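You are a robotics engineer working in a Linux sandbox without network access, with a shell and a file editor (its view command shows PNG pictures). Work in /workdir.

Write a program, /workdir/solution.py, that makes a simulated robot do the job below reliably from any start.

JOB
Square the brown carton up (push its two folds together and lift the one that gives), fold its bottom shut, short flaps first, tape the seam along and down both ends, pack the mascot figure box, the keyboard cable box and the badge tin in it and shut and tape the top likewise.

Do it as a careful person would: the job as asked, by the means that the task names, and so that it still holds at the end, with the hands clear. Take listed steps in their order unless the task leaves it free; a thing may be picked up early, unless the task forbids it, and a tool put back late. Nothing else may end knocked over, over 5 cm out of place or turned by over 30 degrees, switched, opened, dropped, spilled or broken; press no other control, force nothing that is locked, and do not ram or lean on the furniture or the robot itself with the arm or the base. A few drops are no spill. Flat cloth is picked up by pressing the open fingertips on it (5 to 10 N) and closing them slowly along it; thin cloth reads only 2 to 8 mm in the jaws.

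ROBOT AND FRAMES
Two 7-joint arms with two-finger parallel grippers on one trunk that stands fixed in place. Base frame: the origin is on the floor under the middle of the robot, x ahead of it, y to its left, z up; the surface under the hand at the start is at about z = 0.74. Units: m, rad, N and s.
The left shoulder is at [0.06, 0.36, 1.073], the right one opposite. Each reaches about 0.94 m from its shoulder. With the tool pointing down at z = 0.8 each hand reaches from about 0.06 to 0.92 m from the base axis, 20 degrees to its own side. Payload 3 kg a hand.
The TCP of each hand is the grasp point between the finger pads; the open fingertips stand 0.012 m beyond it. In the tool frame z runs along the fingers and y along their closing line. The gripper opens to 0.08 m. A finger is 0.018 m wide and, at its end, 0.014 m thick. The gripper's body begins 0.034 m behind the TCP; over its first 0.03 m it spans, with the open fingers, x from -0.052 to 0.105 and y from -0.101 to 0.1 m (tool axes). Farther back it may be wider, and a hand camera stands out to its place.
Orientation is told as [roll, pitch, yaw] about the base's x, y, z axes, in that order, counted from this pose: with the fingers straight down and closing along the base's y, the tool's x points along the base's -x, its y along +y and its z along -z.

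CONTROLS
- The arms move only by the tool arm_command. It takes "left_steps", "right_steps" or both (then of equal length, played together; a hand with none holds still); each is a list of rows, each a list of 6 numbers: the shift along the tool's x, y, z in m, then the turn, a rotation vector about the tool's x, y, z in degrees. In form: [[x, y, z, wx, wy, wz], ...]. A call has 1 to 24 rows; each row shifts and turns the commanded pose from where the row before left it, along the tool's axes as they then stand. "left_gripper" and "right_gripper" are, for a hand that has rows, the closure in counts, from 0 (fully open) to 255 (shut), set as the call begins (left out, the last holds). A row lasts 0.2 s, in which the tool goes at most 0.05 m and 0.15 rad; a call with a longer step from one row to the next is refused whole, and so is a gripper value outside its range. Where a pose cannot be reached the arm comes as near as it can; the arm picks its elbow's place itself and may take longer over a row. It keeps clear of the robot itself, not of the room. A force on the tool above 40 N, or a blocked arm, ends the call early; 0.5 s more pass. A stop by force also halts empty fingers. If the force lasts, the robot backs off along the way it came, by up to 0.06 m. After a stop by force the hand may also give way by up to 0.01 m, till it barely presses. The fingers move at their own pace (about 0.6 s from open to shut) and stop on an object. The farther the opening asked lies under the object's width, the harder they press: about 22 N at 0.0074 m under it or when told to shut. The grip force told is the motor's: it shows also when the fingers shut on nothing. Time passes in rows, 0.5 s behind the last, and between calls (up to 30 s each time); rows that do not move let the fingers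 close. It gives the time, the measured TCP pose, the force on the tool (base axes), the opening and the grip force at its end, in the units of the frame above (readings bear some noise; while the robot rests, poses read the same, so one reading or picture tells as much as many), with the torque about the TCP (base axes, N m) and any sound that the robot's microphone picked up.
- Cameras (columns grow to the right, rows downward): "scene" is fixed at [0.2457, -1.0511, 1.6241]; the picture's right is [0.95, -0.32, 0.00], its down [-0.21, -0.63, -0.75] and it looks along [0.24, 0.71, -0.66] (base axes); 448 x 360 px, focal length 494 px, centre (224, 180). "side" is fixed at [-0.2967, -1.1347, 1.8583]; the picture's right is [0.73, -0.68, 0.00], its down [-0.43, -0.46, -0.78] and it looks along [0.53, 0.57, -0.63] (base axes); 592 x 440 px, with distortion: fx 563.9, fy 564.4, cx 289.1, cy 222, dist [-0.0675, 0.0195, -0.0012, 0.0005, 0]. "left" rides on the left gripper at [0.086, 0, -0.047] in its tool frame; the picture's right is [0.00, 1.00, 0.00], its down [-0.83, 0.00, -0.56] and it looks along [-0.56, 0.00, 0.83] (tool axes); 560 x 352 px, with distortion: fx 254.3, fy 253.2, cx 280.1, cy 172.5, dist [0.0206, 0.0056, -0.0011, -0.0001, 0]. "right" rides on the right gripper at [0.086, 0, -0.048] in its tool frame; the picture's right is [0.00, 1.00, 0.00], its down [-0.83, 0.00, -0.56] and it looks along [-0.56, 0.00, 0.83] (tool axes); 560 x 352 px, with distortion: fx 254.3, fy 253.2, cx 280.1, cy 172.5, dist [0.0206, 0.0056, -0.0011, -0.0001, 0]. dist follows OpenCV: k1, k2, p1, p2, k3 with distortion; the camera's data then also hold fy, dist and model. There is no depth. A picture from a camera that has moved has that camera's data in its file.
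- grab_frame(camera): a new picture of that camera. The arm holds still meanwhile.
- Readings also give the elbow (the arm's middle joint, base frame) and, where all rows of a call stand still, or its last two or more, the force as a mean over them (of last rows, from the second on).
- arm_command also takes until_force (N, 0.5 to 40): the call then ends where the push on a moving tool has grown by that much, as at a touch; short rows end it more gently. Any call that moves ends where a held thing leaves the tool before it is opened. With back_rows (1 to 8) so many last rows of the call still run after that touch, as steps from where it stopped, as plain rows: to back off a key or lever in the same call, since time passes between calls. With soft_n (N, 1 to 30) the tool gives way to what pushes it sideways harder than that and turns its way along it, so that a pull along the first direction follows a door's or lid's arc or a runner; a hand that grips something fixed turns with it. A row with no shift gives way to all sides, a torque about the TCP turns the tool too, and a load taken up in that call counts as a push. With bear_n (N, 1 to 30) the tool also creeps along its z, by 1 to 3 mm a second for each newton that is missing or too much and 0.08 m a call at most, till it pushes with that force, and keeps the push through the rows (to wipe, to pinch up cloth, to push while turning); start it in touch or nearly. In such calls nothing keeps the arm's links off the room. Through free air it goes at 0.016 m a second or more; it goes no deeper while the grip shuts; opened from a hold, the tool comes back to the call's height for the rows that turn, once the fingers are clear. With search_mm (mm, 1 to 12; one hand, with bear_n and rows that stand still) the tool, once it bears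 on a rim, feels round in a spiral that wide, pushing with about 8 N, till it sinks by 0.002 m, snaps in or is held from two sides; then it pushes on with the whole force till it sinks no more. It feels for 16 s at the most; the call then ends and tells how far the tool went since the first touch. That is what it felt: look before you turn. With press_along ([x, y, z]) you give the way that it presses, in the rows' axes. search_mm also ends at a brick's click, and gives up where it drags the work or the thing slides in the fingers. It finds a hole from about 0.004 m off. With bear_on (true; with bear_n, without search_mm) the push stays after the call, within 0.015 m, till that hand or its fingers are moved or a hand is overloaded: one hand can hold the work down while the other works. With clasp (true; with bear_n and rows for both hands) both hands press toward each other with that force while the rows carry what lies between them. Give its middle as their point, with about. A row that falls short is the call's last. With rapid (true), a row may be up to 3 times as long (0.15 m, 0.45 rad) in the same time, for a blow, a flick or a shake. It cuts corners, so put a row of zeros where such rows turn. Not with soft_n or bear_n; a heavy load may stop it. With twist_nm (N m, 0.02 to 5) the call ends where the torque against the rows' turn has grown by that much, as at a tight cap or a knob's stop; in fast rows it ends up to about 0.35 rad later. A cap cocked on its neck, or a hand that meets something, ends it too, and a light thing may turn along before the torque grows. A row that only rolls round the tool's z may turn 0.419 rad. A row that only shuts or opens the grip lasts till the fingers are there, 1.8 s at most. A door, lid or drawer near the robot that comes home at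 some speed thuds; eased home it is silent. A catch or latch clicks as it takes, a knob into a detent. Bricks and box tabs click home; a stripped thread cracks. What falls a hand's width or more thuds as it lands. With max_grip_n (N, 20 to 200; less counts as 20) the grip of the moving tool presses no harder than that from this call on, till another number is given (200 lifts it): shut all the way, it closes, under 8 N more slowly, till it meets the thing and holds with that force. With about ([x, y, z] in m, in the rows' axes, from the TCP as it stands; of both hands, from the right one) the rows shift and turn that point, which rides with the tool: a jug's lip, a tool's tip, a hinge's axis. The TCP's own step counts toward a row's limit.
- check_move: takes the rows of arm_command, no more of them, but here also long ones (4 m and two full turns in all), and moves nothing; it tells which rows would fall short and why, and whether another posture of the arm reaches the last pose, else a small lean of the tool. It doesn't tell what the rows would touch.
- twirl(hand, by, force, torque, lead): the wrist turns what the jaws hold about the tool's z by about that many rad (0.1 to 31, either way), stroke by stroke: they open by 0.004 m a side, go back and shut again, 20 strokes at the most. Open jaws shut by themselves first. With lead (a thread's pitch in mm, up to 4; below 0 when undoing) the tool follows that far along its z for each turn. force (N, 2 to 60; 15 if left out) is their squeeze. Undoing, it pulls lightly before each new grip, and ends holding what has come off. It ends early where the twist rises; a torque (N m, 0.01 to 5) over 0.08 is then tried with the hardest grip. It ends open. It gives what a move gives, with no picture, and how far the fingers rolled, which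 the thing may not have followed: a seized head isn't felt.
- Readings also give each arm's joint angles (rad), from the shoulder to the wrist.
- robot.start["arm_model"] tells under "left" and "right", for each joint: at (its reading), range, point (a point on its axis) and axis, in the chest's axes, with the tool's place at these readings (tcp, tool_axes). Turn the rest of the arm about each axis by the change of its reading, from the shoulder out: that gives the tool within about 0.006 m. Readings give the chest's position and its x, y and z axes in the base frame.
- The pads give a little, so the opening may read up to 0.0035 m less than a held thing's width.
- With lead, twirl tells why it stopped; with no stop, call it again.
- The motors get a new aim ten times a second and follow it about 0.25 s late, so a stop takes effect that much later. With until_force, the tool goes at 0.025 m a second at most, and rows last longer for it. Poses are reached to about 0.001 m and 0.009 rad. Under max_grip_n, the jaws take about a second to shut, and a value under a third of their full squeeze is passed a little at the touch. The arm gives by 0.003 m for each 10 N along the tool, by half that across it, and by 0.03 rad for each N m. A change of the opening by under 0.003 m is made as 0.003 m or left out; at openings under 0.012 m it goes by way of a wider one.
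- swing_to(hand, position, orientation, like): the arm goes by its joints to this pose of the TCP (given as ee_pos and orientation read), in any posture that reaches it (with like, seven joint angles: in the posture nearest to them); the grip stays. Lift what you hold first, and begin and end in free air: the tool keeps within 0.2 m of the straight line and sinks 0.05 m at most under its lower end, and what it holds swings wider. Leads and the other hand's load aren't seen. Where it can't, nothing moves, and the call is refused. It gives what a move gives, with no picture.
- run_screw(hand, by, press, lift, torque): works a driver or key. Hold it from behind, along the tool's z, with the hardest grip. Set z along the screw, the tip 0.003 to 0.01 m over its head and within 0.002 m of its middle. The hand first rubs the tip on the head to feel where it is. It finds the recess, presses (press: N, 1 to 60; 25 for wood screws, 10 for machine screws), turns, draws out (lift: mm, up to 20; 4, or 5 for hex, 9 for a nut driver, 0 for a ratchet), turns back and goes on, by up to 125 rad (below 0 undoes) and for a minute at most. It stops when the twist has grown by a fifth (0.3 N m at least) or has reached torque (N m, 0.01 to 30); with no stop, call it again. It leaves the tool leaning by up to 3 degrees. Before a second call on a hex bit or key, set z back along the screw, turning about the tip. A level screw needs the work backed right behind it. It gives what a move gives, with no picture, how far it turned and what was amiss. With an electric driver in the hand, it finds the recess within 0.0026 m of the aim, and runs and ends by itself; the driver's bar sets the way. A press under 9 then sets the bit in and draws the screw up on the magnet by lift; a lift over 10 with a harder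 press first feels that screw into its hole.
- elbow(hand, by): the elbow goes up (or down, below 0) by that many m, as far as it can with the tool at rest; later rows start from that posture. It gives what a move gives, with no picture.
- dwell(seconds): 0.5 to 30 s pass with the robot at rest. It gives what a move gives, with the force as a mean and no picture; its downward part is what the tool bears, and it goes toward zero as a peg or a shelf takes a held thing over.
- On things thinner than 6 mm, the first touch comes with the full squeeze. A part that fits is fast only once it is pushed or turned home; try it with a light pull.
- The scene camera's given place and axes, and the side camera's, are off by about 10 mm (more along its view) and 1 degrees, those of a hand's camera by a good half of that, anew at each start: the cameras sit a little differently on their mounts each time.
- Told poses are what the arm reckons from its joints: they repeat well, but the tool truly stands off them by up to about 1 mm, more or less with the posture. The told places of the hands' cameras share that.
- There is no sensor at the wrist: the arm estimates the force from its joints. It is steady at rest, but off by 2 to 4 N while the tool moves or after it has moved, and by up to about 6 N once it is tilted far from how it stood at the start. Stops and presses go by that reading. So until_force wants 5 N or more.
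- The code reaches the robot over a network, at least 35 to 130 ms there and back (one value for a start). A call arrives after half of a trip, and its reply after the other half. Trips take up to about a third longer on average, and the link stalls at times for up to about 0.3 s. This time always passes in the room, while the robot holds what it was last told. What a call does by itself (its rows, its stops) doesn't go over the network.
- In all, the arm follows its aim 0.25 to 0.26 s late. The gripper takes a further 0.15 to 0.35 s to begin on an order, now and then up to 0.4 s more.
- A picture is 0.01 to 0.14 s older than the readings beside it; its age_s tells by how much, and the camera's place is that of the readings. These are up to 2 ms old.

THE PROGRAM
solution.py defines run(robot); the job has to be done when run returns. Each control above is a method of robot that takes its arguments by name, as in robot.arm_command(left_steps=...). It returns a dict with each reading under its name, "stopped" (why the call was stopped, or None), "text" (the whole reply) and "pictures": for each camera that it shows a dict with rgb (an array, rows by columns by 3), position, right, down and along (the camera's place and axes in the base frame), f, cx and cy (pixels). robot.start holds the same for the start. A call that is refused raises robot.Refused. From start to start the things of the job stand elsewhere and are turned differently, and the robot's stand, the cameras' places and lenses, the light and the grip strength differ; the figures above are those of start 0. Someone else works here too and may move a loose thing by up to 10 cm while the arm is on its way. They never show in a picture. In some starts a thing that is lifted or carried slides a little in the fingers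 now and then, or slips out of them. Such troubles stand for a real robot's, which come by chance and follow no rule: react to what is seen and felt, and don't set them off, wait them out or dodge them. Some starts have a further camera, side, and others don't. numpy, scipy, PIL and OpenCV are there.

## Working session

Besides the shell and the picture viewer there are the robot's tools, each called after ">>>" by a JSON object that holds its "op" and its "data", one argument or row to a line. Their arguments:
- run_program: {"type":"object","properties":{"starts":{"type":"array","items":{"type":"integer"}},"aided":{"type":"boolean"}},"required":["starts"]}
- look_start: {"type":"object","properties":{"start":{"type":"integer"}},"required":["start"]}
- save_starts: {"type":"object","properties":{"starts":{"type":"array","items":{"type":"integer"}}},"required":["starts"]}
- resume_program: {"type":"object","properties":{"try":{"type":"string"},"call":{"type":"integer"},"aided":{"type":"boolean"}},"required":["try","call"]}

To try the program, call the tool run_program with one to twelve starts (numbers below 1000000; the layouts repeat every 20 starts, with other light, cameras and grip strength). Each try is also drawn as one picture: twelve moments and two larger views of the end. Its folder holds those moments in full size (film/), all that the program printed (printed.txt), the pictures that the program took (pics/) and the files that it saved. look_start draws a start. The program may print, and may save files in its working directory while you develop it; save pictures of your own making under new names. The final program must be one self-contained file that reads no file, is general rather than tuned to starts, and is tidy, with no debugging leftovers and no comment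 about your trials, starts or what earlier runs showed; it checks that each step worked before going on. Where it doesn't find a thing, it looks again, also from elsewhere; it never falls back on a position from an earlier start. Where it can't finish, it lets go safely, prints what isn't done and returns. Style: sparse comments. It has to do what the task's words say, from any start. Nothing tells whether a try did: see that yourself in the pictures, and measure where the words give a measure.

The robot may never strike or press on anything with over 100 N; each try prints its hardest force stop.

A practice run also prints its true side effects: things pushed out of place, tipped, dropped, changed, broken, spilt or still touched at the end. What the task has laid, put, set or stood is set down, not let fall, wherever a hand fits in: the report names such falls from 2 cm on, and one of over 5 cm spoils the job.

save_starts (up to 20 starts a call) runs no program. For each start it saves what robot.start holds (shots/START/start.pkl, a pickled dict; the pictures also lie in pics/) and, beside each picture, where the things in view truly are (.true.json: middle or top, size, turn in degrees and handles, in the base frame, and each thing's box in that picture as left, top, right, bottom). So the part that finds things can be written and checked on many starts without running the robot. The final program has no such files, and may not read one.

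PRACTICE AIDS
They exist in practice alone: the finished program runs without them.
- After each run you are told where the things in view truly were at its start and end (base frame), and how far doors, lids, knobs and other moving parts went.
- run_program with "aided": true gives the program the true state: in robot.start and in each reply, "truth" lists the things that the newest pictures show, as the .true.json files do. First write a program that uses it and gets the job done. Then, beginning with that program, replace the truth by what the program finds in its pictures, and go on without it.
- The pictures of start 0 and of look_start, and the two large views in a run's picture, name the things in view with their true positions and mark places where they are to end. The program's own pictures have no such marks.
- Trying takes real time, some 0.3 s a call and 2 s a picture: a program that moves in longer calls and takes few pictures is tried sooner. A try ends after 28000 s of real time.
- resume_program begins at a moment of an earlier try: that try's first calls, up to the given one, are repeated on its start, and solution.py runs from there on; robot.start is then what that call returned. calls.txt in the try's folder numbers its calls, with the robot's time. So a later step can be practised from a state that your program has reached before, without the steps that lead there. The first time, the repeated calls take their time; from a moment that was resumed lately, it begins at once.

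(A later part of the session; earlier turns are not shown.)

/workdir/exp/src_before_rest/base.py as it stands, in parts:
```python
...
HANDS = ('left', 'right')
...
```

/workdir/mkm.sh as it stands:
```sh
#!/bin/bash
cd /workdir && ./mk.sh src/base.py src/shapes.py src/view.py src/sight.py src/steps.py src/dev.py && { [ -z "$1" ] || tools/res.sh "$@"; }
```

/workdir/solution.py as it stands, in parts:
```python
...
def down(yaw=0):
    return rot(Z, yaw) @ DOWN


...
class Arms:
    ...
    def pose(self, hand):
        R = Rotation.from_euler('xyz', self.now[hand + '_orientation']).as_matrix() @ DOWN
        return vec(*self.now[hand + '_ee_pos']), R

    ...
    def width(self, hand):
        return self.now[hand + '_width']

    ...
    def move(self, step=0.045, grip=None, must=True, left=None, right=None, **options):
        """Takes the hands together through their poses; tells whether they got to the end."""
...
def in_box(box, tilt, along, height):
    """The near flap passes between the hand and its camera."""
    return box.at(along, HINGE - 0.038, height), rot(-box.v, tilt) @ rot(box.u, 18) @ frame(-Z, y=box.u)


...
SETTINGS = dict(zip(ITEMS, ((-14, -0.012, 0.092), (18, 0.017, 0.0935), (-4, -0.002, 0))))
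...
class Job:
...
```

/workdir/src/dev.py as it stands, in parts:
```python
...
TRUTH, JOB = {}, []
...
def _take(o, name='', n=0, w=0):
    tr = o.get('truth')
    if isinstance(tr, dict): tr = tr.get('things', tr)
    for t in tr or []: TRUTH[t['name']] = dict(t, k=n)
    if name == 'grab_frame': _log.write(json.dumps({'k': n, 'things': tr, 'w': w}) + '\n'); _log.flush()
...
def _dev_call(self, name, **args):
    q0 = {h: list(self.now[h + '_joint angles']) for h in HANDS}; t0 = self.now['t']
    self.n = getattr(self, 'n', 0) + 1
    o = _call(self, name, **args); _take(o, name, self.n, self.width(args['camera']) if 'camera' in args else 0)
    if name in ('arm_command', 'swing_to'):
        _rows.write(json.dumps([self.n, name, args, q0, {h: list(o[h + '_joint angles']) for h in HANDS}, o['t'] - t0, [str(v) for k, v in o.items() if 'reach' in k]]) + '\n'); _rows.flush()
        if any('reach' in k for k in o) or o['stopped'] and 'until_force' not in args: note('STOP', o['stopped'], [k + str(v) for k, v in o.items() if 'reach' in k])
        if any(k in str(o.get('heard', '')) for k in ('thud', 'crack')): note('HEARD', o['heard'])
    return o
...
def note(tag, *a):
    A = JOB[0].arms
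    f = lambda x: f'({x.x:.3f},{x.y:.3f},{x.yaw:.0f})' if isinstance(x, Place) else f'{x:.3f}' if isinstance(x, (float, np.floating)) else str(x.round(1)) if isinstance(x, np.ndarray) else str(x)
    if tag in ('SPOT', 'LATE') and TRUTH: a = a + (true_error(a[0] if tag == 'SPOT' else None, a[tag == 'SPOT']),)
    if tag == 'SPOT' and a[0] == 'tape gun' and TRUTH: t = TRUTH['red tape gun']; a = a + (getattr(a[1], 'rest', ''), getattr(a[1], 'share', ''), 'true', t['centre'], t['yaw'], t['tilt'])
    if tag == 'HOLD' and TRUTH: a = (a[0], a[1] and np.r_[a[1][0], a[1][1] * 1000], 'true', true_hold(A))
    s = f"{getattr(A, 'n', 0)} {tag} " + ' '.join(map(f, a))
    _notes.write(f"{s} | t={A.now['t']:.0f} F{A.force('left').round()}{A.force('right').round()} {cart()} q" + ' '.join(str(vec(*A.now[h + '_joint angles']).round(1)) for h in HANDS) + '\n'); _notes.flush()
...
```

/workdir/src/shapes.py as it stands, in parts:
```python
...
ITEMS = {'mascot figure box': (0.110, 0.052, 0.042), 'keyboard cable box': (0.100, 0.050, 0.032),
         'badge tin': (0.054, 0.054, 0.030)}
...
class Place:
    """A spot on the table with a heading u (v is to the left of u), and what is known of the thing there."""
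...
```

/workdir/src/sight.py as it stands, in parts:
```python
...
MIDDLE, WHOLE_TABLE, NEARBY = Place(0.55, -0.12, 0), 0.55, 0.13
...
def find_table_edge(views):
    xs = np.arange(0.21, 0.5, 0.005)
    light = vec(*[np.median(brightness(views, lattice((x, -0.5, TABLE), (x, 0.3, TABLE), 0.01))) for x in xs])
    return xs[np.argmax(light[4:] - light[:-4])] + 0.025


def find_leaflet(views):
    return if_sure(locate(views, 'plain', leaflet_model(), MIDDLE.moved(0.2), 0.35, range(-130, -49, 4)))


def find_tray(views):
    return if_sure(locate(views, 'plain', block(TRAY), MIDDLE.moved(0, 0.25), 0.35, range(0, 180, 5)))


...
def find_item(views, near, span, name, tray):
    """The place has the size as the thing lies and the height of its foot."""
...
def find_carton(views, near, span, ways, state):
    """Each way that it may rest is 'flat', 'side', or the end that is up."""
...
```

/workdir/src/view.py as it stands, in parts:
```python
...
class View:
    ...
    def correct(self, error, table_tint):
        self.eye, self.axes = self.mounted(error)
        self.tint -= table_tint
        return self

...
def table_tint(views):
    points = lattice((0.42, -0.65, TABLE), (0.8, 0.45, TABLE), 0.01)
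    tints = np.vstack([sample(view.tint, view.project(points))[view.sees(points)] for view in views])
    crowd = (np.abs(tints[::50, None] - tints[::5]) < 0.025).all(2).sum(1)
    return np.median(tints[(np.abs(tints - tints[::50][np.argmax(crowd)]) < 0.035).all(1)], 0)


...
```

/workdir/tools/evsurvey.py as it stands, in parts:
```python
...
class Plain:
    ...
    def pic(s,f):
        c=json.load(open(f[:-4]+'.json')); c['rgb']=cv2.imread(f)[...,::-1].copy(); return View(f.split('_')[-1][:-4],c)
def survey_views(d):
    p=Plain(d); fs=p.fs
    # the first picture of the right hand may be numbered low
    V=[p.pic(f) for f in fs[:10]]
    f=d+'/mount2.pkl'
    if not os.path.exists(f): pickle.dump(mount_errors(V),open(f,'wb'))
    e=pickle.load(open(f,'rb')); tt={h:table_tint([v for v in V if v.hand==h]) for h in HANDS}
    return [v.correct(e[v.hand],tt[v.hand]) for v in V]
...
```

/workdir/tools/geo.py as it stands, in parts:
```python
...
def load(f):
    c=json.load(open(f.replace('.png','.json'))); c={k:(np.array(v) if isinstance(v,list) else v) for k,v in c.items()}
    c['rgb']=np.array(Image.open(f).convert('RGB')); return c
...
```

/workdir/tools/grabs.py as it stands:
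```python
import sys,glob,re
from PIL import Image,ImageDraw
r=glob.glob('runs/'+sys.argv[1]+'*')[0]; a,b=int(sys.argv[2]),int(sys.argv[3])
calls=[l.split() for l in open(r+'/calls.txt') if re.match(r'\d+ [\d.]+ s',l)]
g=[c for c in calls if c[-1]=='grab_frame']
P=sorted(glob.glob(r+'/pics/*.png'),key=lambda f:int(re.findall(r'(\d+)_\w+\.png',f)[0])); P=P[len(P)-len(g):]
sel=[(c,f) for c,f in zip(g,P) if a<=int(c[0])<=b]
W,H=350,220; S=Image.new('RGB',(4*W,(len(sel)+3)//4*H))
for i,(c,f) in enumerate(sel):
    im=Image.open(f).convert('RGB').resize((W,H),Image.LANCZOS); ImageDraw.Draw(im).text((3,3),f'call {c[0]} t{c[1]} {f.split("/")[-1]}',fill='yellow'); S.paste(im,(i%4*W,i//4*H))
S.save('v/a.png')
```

View /workdir/runs/097_start126/film.png

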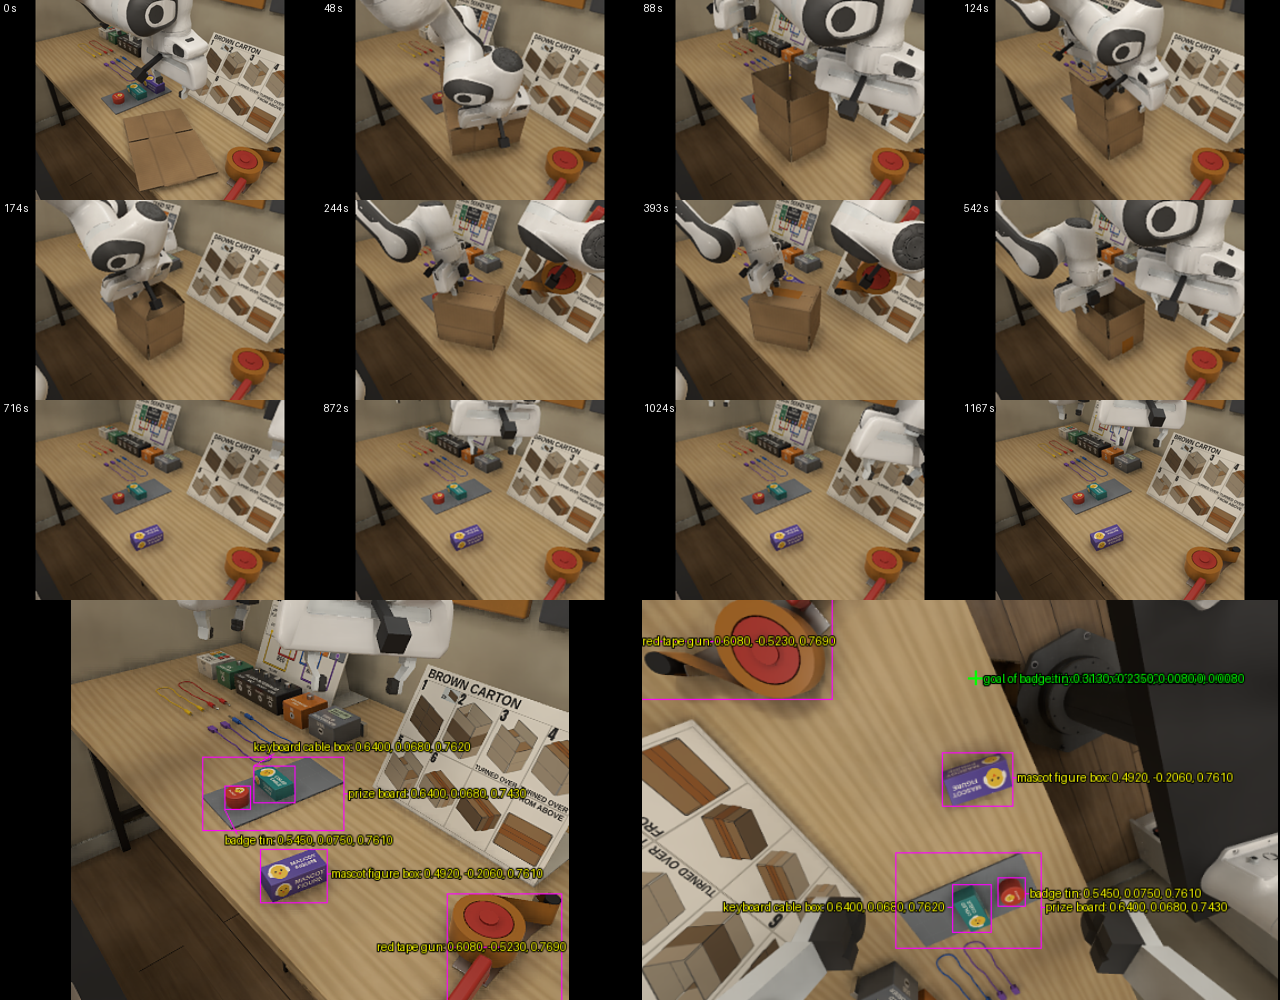

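View /workdir/runs/097_start127/film.png

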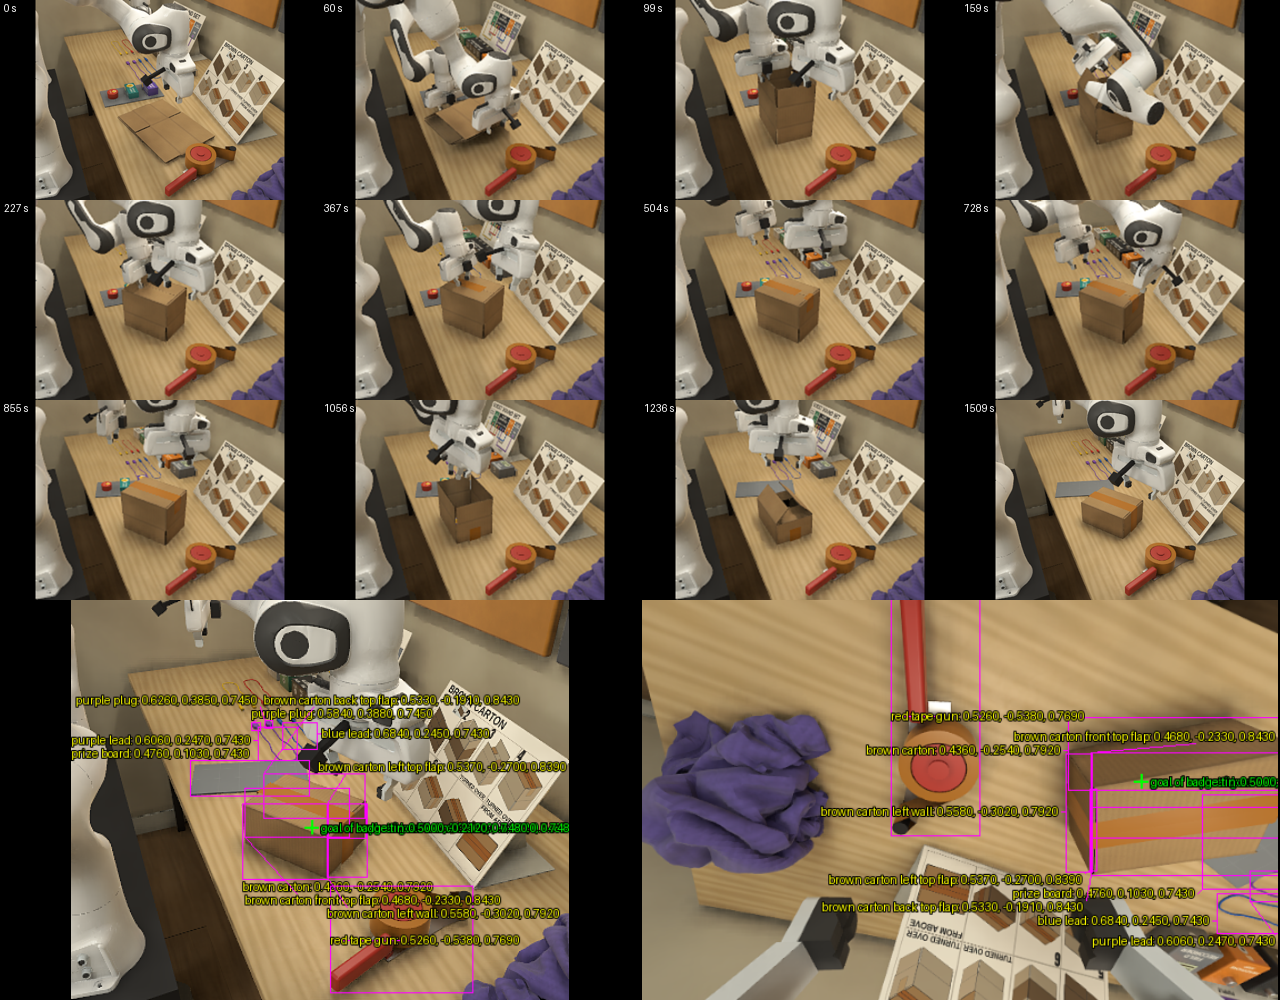

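```bash
cd /workdir && awk '$2>500 && $2<640' runs/097_start126/calls.txt | tr '\n' ';' | sed 's/ s / /g; s/arm_command/ac/g; s/grab_frame/G/g; s/swing_to/sw/g' | cut -c1-2500; python3 tools/grabs.py 097_start126 295 375; cp v/a.png v/b.png;  python3 tools/grabs.py 097_start127 110 330
```

```text
301 500.2 ac;302 501.8 ac;303 506.1 ac;304 507.3 ac;305 509.5 ac;306 514.5 ac;307 516.5 ac;308 518.8 ac;309 520.3 ac;310 523.3 sw;311 527.1 sw;312 528.6 ac;313 528.7 G;314 528.8 G;315 530.8 ac;316 530.9 G;317 531.0 G;318 533.9 sw;319 535.5 sw;320 536.7 ac;321 537.9 ac;322 539.2 ac;323 541.0 ac;324 542.0 ac;325 543.3 ac;326 544.3 ac;327 545.5 ac;328 547.0 sw;329 548.6 sw;330 549.8 ac;331 549.8 G;332 549.9 G;333 551.9 sw;334 552.7 ac;335 555.0 sw;336 556.5 ac;337 556.5 G;338 559.5 ac;339 559.6 G;340 561.5 ac;341 563.5 ac;342 565.5 ac;343 567.7 ac;344 567.8 G;345 572.7 ac;346 578.1 ac;347 579.6 ac;348 580.9 ac;349 582.9 ac;350 583.9 ac;351 585.9 sw;352 587.1 sw;353 588.2 ac;354 588.4 G;355 588.5 G;356 595.5 ac;357 595.6 G;358 595.7 G;359 603.8 sw;360 605.4 sw;361 606.2 ac;362 606.2 G;363 606.3 G;364 608.6 ac;365 608.7 G;366 608.8 G;367 610.9 ac;368 611.0 G;369 611.1 G;370 613.4 ac;371 613.7 G;372 613.8 G;373 615.6 ac;374 615.7 G;375 615.8 G;376 630.1 sw;377 632.8 sw;378 633.5 ac;379 633.6 G;380 633.7 G;
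```

View /workdir/v/b.png

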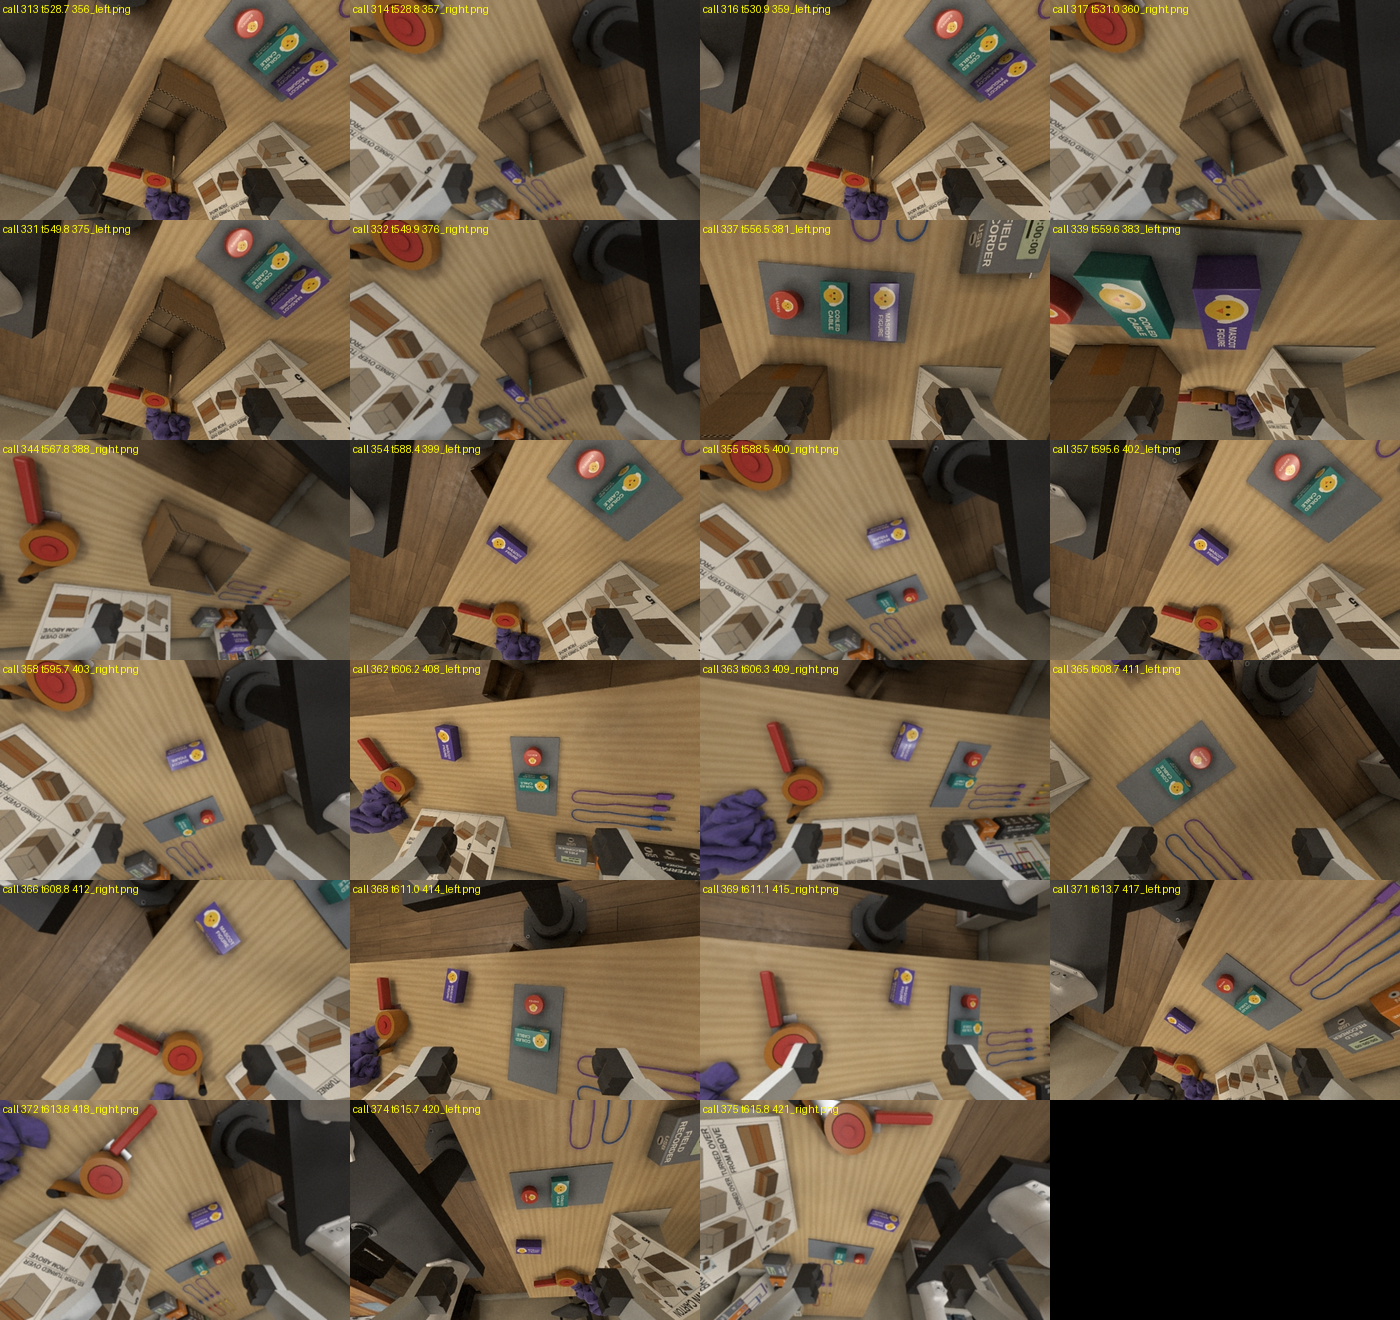

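```bash
cd /workdir && cat tools/penv.py; cat tools/evsurvey.py; cat src/sight.py; grep -n "def in_box" -A12 src/shapes.py
```

```text
import sys,os,pickle,time; sys.path.insert(0,'tools')
from data import *
def note(*a): pass
for f in ('base','shapes','view','sight'):
    if os.path.exists(f'src/{f}.py'): exec(compile(open(f'src/{f}.py').read(),f'src/{f}.py','exec'))
np.set_printoptions(precision=2,suppress=True,linewidth=170)
def survey_run(s): return Run(os.path.basename(glob.glob(f'runs/04[789]_start{s}')[0]))
def raw_views(R,ks): return [View(R.cam(k),R.picture(k),getattr(R,"widths",{}).get(k,.08)) for k in ks]
import lay
def P(t): return Place(*t['centre'][:2],t['yaw'])
def true_layout(s):
    T=lay.things(s); t=T['brown carton inside']; l=T.get('carton leaflet')
    return dict(flat=Place(*t['top'][:2],t['yaw']).moved(.075,.045),gun=P(T['red tape gun']),tray=P(T['keyboard cable box']),foot=l and P(l).moved(0,-.0965),edge=lay.edge(s),**{n:P(T[n]) for n in ITEMS})
def mounted_views(R,ks,e=None):
    e=e or pickle.load(open(R.d+'/mount.pkl','rb')); V=raw_views(R,ks)
    for v in V: v.eye,v.axes=v.mounted(e[v.hand])
    return V
NOTES=[]
def note(*a): NOTES.append(a)
class Data(Run):
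    def __init__(s,name):
        Run.__init__(s,name); V=raw_views(s,sorted(s.files)[:10]); f=s.d+'/mount.pkl'
        if not os.path.exists(f): pickle.dump(mount_errors(V),open(f,'wb'))
        s.e=pickle.load(open(f,'rb')); s.tt={h:table_tint([v for v in V if v.hand==h]) for h in HANDS}
    def views(s,ks):
        V=raw_views(s,ks)
        for v in V: v.correct(s.e[v.hand],s.tt[v.hand])
        return V
def err(p,t,per=360):
    if t is None or p is None: return 'n/a'
    d=p.at()-t.at(); return f'{d@t.u*1000:4.1f},{d@t.v*1000:4.1f},{wrap(p.yaw-t.yaw,per):4.1f}'
def draw(v,lines,faces):
    im=v.rgb.copy(); i,p=stations(lines,.004); P=points_on(lines,i,p); q=np.round(v.project(P[v.sees(P,faces)])).astype(int); im[q[:,1],q[:,0]]=(0,255,255); return im
def draw(v,lines,faces,pad=25,scale=2):
    i,p=stations(lines,.006); P=points_on(lines,i,p); s=v.sees(P,faces); P=P[s]; q=v.project(P)
    _,e,f=v.edges_near(P,directions(lines)[i][s],2); good=f&(np.linalg.norm(e-q,axis=1)<1.5)
    im=cv2.resize(v.rgb,None,fx=scale,fy=scale,interpolation=cv2.INTER_CUBIC); Q=np.round((q+.5)*scale-.5).astype(int)
    for (x,y),g in zip(Q,good): im[y:y+2,x:x+2]=(0,255,255) if g else (255,0,255)
    lo=np.maximum(Q.min(0)-pad,0); hi=Q.max(0)+pad; return im[lo[1]:hi[1],lo[0]:hi[0]]
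exec(open('tools/penv.py').read())
import re
class Plain:
    def __init__(s,d):
        s.d=d; fs=sorted([f for f in glob.glob(d+'/pics/*.png') if not os.path.basename(f).startswith('000_')],key=lambda f:int(os.path.basename(f).split('_')[0]))
        s.fs=fs
    def pic(s,f):
        c=json.load(open(f[:-4]+'.json')); c['rgb']=cv2.imread(f)[...,::-1].copy(); return View(f.split('_')[-1][:-4],c)
def survey_views(d):
    p=Plain(d); fs=p.fs
    # the first picture of the right hand may be numbered low
    V=[p.pic(f) for f in fs[:10]]
    f=d+'/mount2.pkl'
    if not os.path.exists(f): pickle.dump(mount_errors(V),open(f,'wb'))
    e=pickle.load(open(f,'rb')); tt={h:table_tint([v for v in V if v.hand==h]) for h in HANDS}
    return [v.correct(e[v.hand],tt[v.hand]) for v in V]
if __name__=='__main__':
  for pat in sys.argv[1:]:
    for d in sorted(glob.glob('runs/'+pat)):
        s=int(d.split('start')[1]); L=true_layout(s%20); V=survey_views(d); t0=time.time()
        tray=find_tray(V); out=[]
        for n in ITEMS:
            if os.environ.get('TIN') and 'tin' not in n: continue
            NOTES.clear(); f=find_item(V,MIDDLE,WHOLE_TABLE,n,tray)
            out.append(f"{n[0]} {f.share:.2f} {np.linalg.norm(f.at()-L[n].at())*1000:.0f}" if f else n[0]+' NONE '+str([round(x[2],2) for x in NOTES]))
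        print(d[5:],*out,f'{time.time()-t0:.1f}s',sep=' | ',flush=True)


# ---------------------------------------------------------------- finding things

# angles of the short and of the long flaps from upright
STATES = {'open': (0, 0), 'shorts': (61, 0), 'ajar': (86, 44), 'shut': (90, 90)}
MIDDLE, WHOLE_TABLE, NEARBY = Place(0.55, -0.12, 0), 0.55, 0.13
MATCH = 0.6


def locate(views, colour, model, near, span, yaws):
    """The best place for a rigid model, with the share of it that matches there."""
    seeds = sweep(views, colour, model, near, span, yaws) + [near] * (span <= NEARBY)
    fits = [fit(views, lambda *x: placed(model, *x), seed.spot[0], (0.02, 0.02, 10)) for seed in seeds]
    x, share = max(fits, key=lambda f: f[1], default=(near.spot[0], 0))
    note('share', colour, share)
    return Place(*x, share=share)


def if_sure(place, least=MATCH):
    return place if place.share > least else None


def brightness(views, points):
    seen = np.array([view.sees(points) for view in views])
    values = np.array([sample(view.smooth, view.project(points)).sum(1) for view in views])
    return (values * seen).sum(0) / np.maximum(seen.sum(0), 1e-6)


def find_table_edge(views):
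    xs = np.arange(0.21, 0.5, 0.005)
    light = vec(*[np.median(brightness(views, lattice((x, -0.5, TABLE), (x, 0.3, TABLE), 0.01))) for x in xs])
    return xs[np.argmax(light[4:] - light[:-4])] + 0.025


def find_leaflet(views):
    return if_sure(locate(views, 'plain', leaflet_model(), MIDDLE.moved(0.2), 0.35, range(-130, -49, 4)))


def find_tray(views):
    return if_sure(locate(views, 'plain', block(TRAY), MIDDLE.moved(0, 0.25), 0.35, range(0, 180, 5)))


def find_flat(views, near, span):
    """The heading of the flat carton runs from the fold that is nearer to the slits in its upper layer."""
    def slits(yaw):
        flat = Place(found.x, found.y, yaw)
        return min(brightness(views, np.array([flat.at(u, v, 0.01) for v in (-0.11, -0.09, -0.07, 0.07, 0.09, 0.11)])).mean()
                   for u in np.arange(-0.038, -0.021, 0.002))

    found = locate(views, 'brown', flat_model(), near, span, range(0, 180, 4))
    yaw = min((wrap(found.yaw + k + 90) - 90 for k in (0, 180)), key=slits)
    return if_sure(Place(found.x, found.y, yaw, share=found.share, up='flat'), 0.5)


def find_gun(views, near, span):
    """After a fall the tape gun may rest in any of its four ways."""
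    def trial(rest, seed):
        x, share = fit(views, lambda *x: placed(gun_model(rest), *x), seed.spot[0], (0.02, 0.02, 10))
        p, R = gun_resting(Place(*x), 0, RESTS[rest])
        handle = p + lattice((-0.12, -0.016, 0.029), (-0.05, -0.016, 0.029), 0.005) @ R.T
        red = max((sample(view.mask('red'), view.project(handle)) * view.sees(handle)).mean() for view in views)
        note('share', rest, share, red)
        return Place(*x, share=share * min(1, 0.4 + red), rest=rest)

    found = [trial('plate', near)]
    for rest in RESTS:
        if max(gun.share for gun in found) < 0.8:
            seeds = sweep(views, 'red', gun_model(rest, True), near, max(span, 0.3), range(-180, 180, 5), 0.7)
            found += [trial(rest, seed) for seed in seeds]
    return if_sure(max(found, key=lambda gun: gun.share), 0.45)


def find_hold(view, hand):
    """Lean of the hand on the tape gun's handle and how far it has slid there, from the dark ring round the hub."""
    hub, radii = vec(*ROLL[:2], 0.054), np.arange(0.02, 0.054, 0.0002)
    p, R = on_handle(GUN_LEAN + 2)
    points = hub + radii[:, None, None] * np.array([heading(a) for a in range(0, 360, 4)])
    pixels = view.project(hand[0] + (points - p) @ R @ hand[1].T)
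    light = cv2.blur(sample(view.smooth, pixels).sum(-1), (1, 5)) + 10
    dark = light[10:-10] / np.minimum(light[:-20], light[20:])
    spokes = np.flatnonzero(dark.min(0) < 0.75)
    rays = view.rays(pixels[10 + dark.argmin(0)[spokes], spokes]) @ view.axes.T

    def misses(x):
        p, R = on_handle(x[0], x[1:])
        eye, sights = p + R @ hand[1].T @ (view.eye - hand[0]), rays @ hand[1] @ R.T
        off = (np.linalg.norm(eye + sights * (hub[2] - eye[2]) / sights[:, 2:] - hub, axis=1) - 0.037) / 0.0005
        return np.r_[(x - (GUN_LEAN + 2, 0, 0, 0)) / (8, 0.01, 0.005, 0.001), off / (1 + off ** 2) ** 0.35]

    best = least_squares(misses, vec(GUN_LEAN + 2, 0, 0, 0), x_scale=(1, 0.001, 0.001, 0.001))
    note('ring', best.x * (1, 1e3, 1e3, 1e3), (np.abs(best.fun[4:]) < 0.8).sum(), len(spokes))
    return (best.x[0], best.x[1:] * (1, 0, 1)) if (np.abs(best.fun[4:]) < 0.8).sum() > 30 else None


def find_item(views, near, span, name, tray):
    """The place has the size as the thing lies and the height of its foot."""
    def lying(size):
        base, place = TRAY[2], near
        for width in (span, 0.02):
            place = locate(views, ITEM_COLOURS[name], item_model(name, size, base), place, width,
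                           [0] if 'tin' in name else range(0, 180, 6))
            base = TRAY[2] * (not tray or distance(place.at(z=0.003), [solid(tray, TRAY)]) < 0.005)
        return Place(place.x, place.y, place.yaw * ('tin' not in name), size=size, base=base, share=place.share)

    a, b, c = ITEMS[name]
    flat = lying((a, b, c))
    on_edge = flat if 'tin' in name else lying((a, c, b))
    return if_sure(on_edge if on_edge.share > flat.share + 0.04 else flat)


def shows_inside(colour, views, box):
    """Whether something of the colour is seen through the carton's mouth."""
    mouth = lattice((-0.1, -0.07, RIM['top']), (0.1, 0.07, RIM['top']), 0.003) @ rot(Z, box.yaw).T + box.at()
    area = max((sample(view.mask(colour), view.project(mouth)) * view.sees(mouth)).sum() for view in views) * 0.003 ** 2
    note('inside', colour, area * 1e6)
    return area > 0.0002


def flap_angle(views, x, rim, k):
    """Tries one flap at all angles."""
    def score(angle):
        lines, faces = placed(carton_model(rim, *x[3:4 + k], angle, *x[5 + k:]), *x[:3])
        hits, seen = support(views, lines[4 * k + 1:4 * k + 4:1 + (angle > 78 and k > 1)], faces)
        facing = max(abs(unit(np.cross(*faces[k, 1:])) @ unit(view.eye - faces[k, 0])) for view in views)
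        return (hits + 4) / (seen + 16) * min(1, 0.7 + 3 * facing) - 0.002 * abs(angle - x[4 + k])

    return max(range(-6, 93, 3), key=score)


def fit_box(views, rim, x, *reaches):
    shown = showing(x[4:])

    def build(x, y, yaw, *shape):
        lines, faces = placed(carton_model(rim, *shape), x, y, yaw)
        return lines[shown], faces

    return fit(views, build, x, (0.02, 0.02, 10, 4 if x[4] < 25 else 0.3, 2, 2, 2, 2), *reaches)


def find_standing(views, near, span, end, state):
    """The place has the angles of the flaps: the short ones at +u and -u, then the long ones at +v and -v."""
    rim, fits = RIM[end], [(np.zeros(8), 0)]
    for name in sorted(STATES, key=lambda name: name != state):
        angles = np.repeat(STATES[name], 2)
        model = carton_model(rim, 0, *angles)[0][showing(angles)], []
        for seed in sweep(views, 'brown', model, near, span, range(0, 180, 4))[:2]:
            fits.append(fit_box(views, rim, (*seed.spot[0], 0, *angles)))
            x = fits[-1][0].copy()
            for k in (2, 3, 0, 1):
                x[4 + k] = flap_angle(views, x, rim, k) if k > 1 or max(x[6:]) < 25 else 88
            fits.append(fit_box(views, rim, (*x[:3], x[3] * (x[4] < 25), *x[4:]), (4, 2, 2)))
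        x, share = max(fits, key=lambda f: f[1])
        if share > MATCH + 0.1:
            break
    note('share', end, share, x[3:])
    return if_sure(Place(*x[:3], share=share, up=end, flaps=x[4:]))


def find_carton(views, near, span, ways, state):
    """Each way that it may rest is 'flat', 'side', or the end that is up."""
    best = None
    for up in ways:
        if up == 'flat':
            found = find_flat(views, near, span)
        elif up == 'side':
            found = if_sure(locate(views, 'brown', tipped_model(), near, span + 0.05, range(40, 141, 4)))
        else:
            found = find_standing(views, near, span, up, state)
        if found and (not best or found.share > best.share):
            best = Place(found.x, found.y, found.yaw, share=found.share, up=up, flaps=getattr(found, 'flaps', None))
        if best and best.share > MATCH + 0.1:
            break
    return best


def shows_tape(views, box):
    """Whether tape runs from down the carton's right end wall to beyond the middle of the seam."""
    top = RIM[box.up] + 0.007
    faces = placed(block((2 * END, 2 * FACE, top)), *box.spot[0])[1]

    def share(path):
        points = np.array([box.at(u, v, z) for u, z in path for v in (-0.008, 0.008)])
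        return np.max([view.sees(points, faces) * sample(view.mask('orange'), view.project(points))
                       for view in views], 0).mean()

    seam = share([(u, top) for u in np.arange(-0.102, 0.01, 0.002)])
    wall = share([(-END, top - z) for z in np.arange(0.01, 0.045, 0.002)])
    note('tape', seam, wall)
    return seam > 0.94 and wall > 0.8
171:def in_box(box, tilt, along, height):
172-    """The near flap passes between the hand and its camera."""
173-    return box.at(along, HINGE - 0.038, height), rot(-box.v, tilt) @ rot(box.u, 18) @ frame(-Z, y=box.u)
174-
175-
176-# ---------------------------------------------------------------- room on the table
177-
178-def lattice(low, high, step=0.02):
179-    axes = [np.linspace(a, b, 1 + int(np.ceil((b - a) / step))) for a, b in zip(low, high)]
180-    return np.stack(np.meshgrid(*axes), -1).reshape(-1, len(axes))
181-
182-
183-HAND_POINTS = np.vstack([lattice(*corners) for corners in (
```

View /workdir/runs/097_start126/pics/388_right.png

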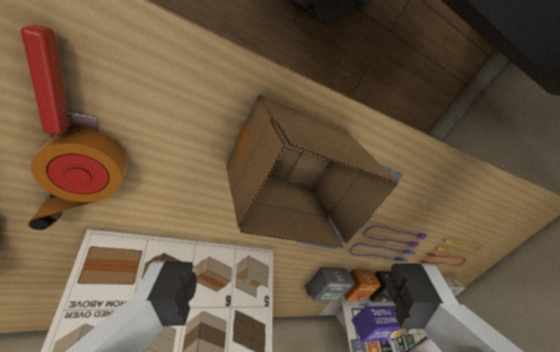

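```bash
cd /workdir && cat > tools/plain.py <<'P'
exec(open('tools/evsurvey.py').read().split("if __name__")[0])
class Try(Plain):
    def __init__(s,d):
        d=glob.glob('runs/'+d+'*')[0]; Plain.__init__(s,d); s.V=survey_views(d); s.e=pickle.load(open(d+'/mount2.pkl','rb'))
        raw=[s.pic(f) for f in s.fs[:10]]; s.tt={h:table_tint([v for v in raw if v.hand==h]) for h in HANDS}
        calls=[l.split() for l in open(d+'/calls.txt') if re.match(r'\d+ [\d.]+ s',l)]
        g=[int(c[0]) for c in calls if c[-1]=='grab_frame']; s.by=dict(zip(g,s.fs[len(s.fs)-len(g):]))
    def views(s,*calls): return [(lambda v:v.correct(s.e[v.hand],s.tt[v.hand]))(s.pic(s.by[c])) for c in calls]
F=lambda p: p and f'({p.x:.3f},{p.y:.3f},{p.yaw:.1f}) {getattr(p,"share",0):.2f}'
P
cat > /tmp/a.py <<'P'
exec(open('tools/plain.py').read())
T=Try('097_start126')
print('edge',find_table_edge(T.V),'leaflet',F(find_leaflet(T.V)),'tray',F(find_tray(T.V)))
b=Place(.5,-.18,91)
for c in ((313,314),(316,317),(331,332),(344,)):
    b=find_carton(T.views(*c),b,NEARBY,('top',),'open'); print(c,F(b),b.flaps)
tray=find_tray(T.V)
for c in (337,339): print(c,F(find_item(T.views(c),Place(.735,.06,90),NEARBY,list(ITEMS)[0],tray)))
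P
python3 /tmp/a.py; grep -n "^END\|^RIM\|^ITEMS\|HINGE\b.*=\|FLAP\b.*=" src/shapes.py; grep -n "def on_item" -A8 src/shapes.py;  sed -n 183,259p src/shapes.py
```

```text
edge 0.40000000000000013 leaflet (0.817,-0.275,-91.4) 0.81 tray (0.639,0.069,86.0) 0.89
(313, 314) (0.513,-0.192,92.6) 0.87 [-1.52 -0.59  1.15 -1.85]
(316, 317) (0.513,-0.192,92.6) 0.87 [-1.48 -0.76  2.48 -1.96]
(331, 332) (0.520,-0.181,88.4) 0.84 [-2.15 -0.35 -0.8  -2.03]
(344,) (0.520,-0.179,88.1) 0.86 [-0.25 -1.21 -0.2  -1.01]
337 (0.734,0.061,89.5) 0.87
339 (0.734,0.061,89.4) 0.80
5:HALF_LONG, HALF_WIDE, FLAP, BOARD = 0.105, 0.075, 0.076, 0.0036
6:END, FACE = HALF_LONG + BOARD, HALF_WIDE + BOARD
7:HINGE = HALF_WIDE + BOARD / 2
8:RIM = {'bottom': 0.173, 'top': 0.099}
9:ITEMS = {'mascot figure box': (0.110, 0.052, 0.042), 'keyboard cable box': (0.100, 0.050, 0.032),
173:    return box.at(along, HINGE - 0.038, height), rot(-box.v, tilt) @ rot(box.u, 18) @ frame(-Z, y=box.u)
166:def on_item(item, slant, depth, yaw):
167-    toward = heading(yaw)
168-    return item.at(z=item.base + item.size[2] - depth) + (item.size[0] / 2 - 0.008) * toward * (slant > 0), lean(toward, slant)
169-
170-
171-def in_box(box, tilt, along, height):
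172-    """The near flap passes between the hand and its camera."""
173-    return box.at(along, HINGE - 0.038, height), rot(-box.v, tilt) @ rot(box.u, 18) @ frame(-Z, y=box.u)
174-
HAND_POINTS = np.vstack([lattice(*corners) for corners in (
    ((-0.009, -0.04, -0.034), (0.009, 0.04, TIP)), ((-0.022, -0.1, -0.034), (0.022, 0.1, -0.034)),
    ((-0.03, -0.1, -0.1), (0.03, 0.1, -0.046)),
    ((-0.052, -0.017, -0.08), (-0.04, 0.017, -0.042)), ((0.072, -0.02, -0.075), (0.108, 0.02, -0.042)),
    ((-0.04, -0.04, -0.3), (0.04, 0.04, -0.11)))])


def hand_points(*poses):
    poses = [q for pose in poses for q in (pose.values() if isinstance(pose, dict) else [pose])]
    return np.vstack([p + HAND_POINTS @ R.T for p, R in poses])


def outline(half_u, half_v):
    points = lattice((-half_u, -half_v, TABLE + 0.003), (half_u, half_v, TABLE + 0.003))
    return points[(np.abs(points[:, :2]) > vec(half_u, half_v) - 0.001).any(1)]


def underside(*clouds):
    points = np.vstack(clouds)
    points = points[np.argsort(points[:, 2])]
    return points[np.unique(np.round(points[:, :2] / 0.012), axis=0, return_index=True)[1]]


def solid(place, size, base=0, radius=0, tilt=0):
    R = np.column_stack([place.u, place.v, Z]) @ rot(X, tilt)
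    return place.at(z=base) + R[:, 2] * size[2] / 2, R, vec(*size) / 2 - vec(radius, radius, 0), radius


def gun_solids(gun):
    return [solid(gun.moved(-0.088, -0.016), (0.13, 0.02, 0.044)),
            solid(gun.moved(*ROLL[:2]), (0.108, 0.108, 0.055), radius=0.054),
            solid(gun.moved(0.11, -0.035), (0.09, 0.055, 0.056))]


def leaflet_solid(foot):
    return solid(foot.moved(0, 0.002), (0.42, 0.004, 0.285), tilt=-20)


def item_solid(name, item):
    return solid(item, item.size, item.base, item.size[0] / 2 if 'tin' in name else 0)


def distance(points, solids):
    least = np.full(points.shape[:-1], 1.0, np.float32)
    for centre, R, half, radius in solids:
        q = np.abs((points - centre.astype(np.float32)) @ R.astype(np.float32)) - half.astype(np.float32)
        side = np.hypot(np.maximum(q[..., 0], 0), np.maximum(q[..., 1], 0)) + np.minimum(q[..., :2].max(-1), 0) - radius
        least = np.minimum(least, np.hypot(np.maximum(side, 0), np.maximum(q[..., 2], 0))
                           + np.minimum(np.maximum(side, q[..., 2]), 0))
    return least


def spread(points, spots):
    """Points given about the origin, as they lie at each spot (x, y, yaw)."""
    c, s = cos(spots[:, 2:]), sin(spots[:, 2:])
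    x, y, z = points.T
    return np.stack(np.broadcast_arrays(spots[:, :1] + c * x - s * y, spots[:, 1:2] + s * x + c * y, z), -1)


def room(shape, spots, solids):
    parts = np.array_split(spots, 1 + len(spots) // 200)
    return np.concatenate([distance(spread(shape, part).astype(np.float32), solids).min(1) for part in parts])


def leeway(moments, spots=ORIGIN.spot):
    """How far the wrists stay from being too near to, or too far from, their shoulders."""
    spans = []
    for h, (p, R) in [hand for moment in moments for hand in moment.items()]:
        tcp, wrist = spread(np.array([p, p - 0.207 * R[:, 2]]), spots).transpose(1, 0, 2)
        axis, arm = (tcp - wrist) / 0.207, wrist - SHOULDER[h]
        spans.append(np.hypot((arm * axis).sum(1), np.linalg.norm(np.cross(arm, axis), axis=1) - 0.088))
    return np.minimum(np.min(spans, 0) - 0.24, 0.7 - np.max(spans, 0))


def in_reach(moments, spots):
    margins = leeway(moments, spots)
    return spots[margins >= min(0, margins.max())]
```

```bash
cd /workdir && cat > exp/replay126.py <<'P'


def run(robot):
    J = Job(robot); JOB.append(J); A = J.arms; _take(robot.start); A.n = 344
    box = Place(0.520, -0.181, 88.4, up='top'); tilt, along, least = SETTINGS['mascot figure box']
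    def peek(tag):
        for c in ('scene', 'right', 'left'):
            o = robot.grab_frame(camera=c); _take(o); cv2.imwrite(f'p{len(SEEN):02d}_{c}.png', o['pictures'][c]['rgb'][..., ::-1])
        SEEN.append(tag); m = TRUTH.get('mascot figure box', {})
        note(tag, A.pose('left')[0] * 1000, A.width('left'), m.get('centre'), m.get('yaw'), m.get('tilt'))
    SEEN = []
    peek('start')
    A.move(left=[(A.aim['left'][0], down(-60))] + [in_box(box, tilt, along, h) for h in (0.27, 0.23)], must=False)
    peek('above')
    for h in (0.21, 0.19, 0.17, 0.15, 0.13, 0.11):
        A.move(0.005, left=in_box(box, tilt, along, h), until_force=7, must=False)
        peek(f'h{h}')
P
./mkm.sh && cat exp/replay126.py >> solution.py && python3 -m py_compile solution.py
```

```text
(no output)
```

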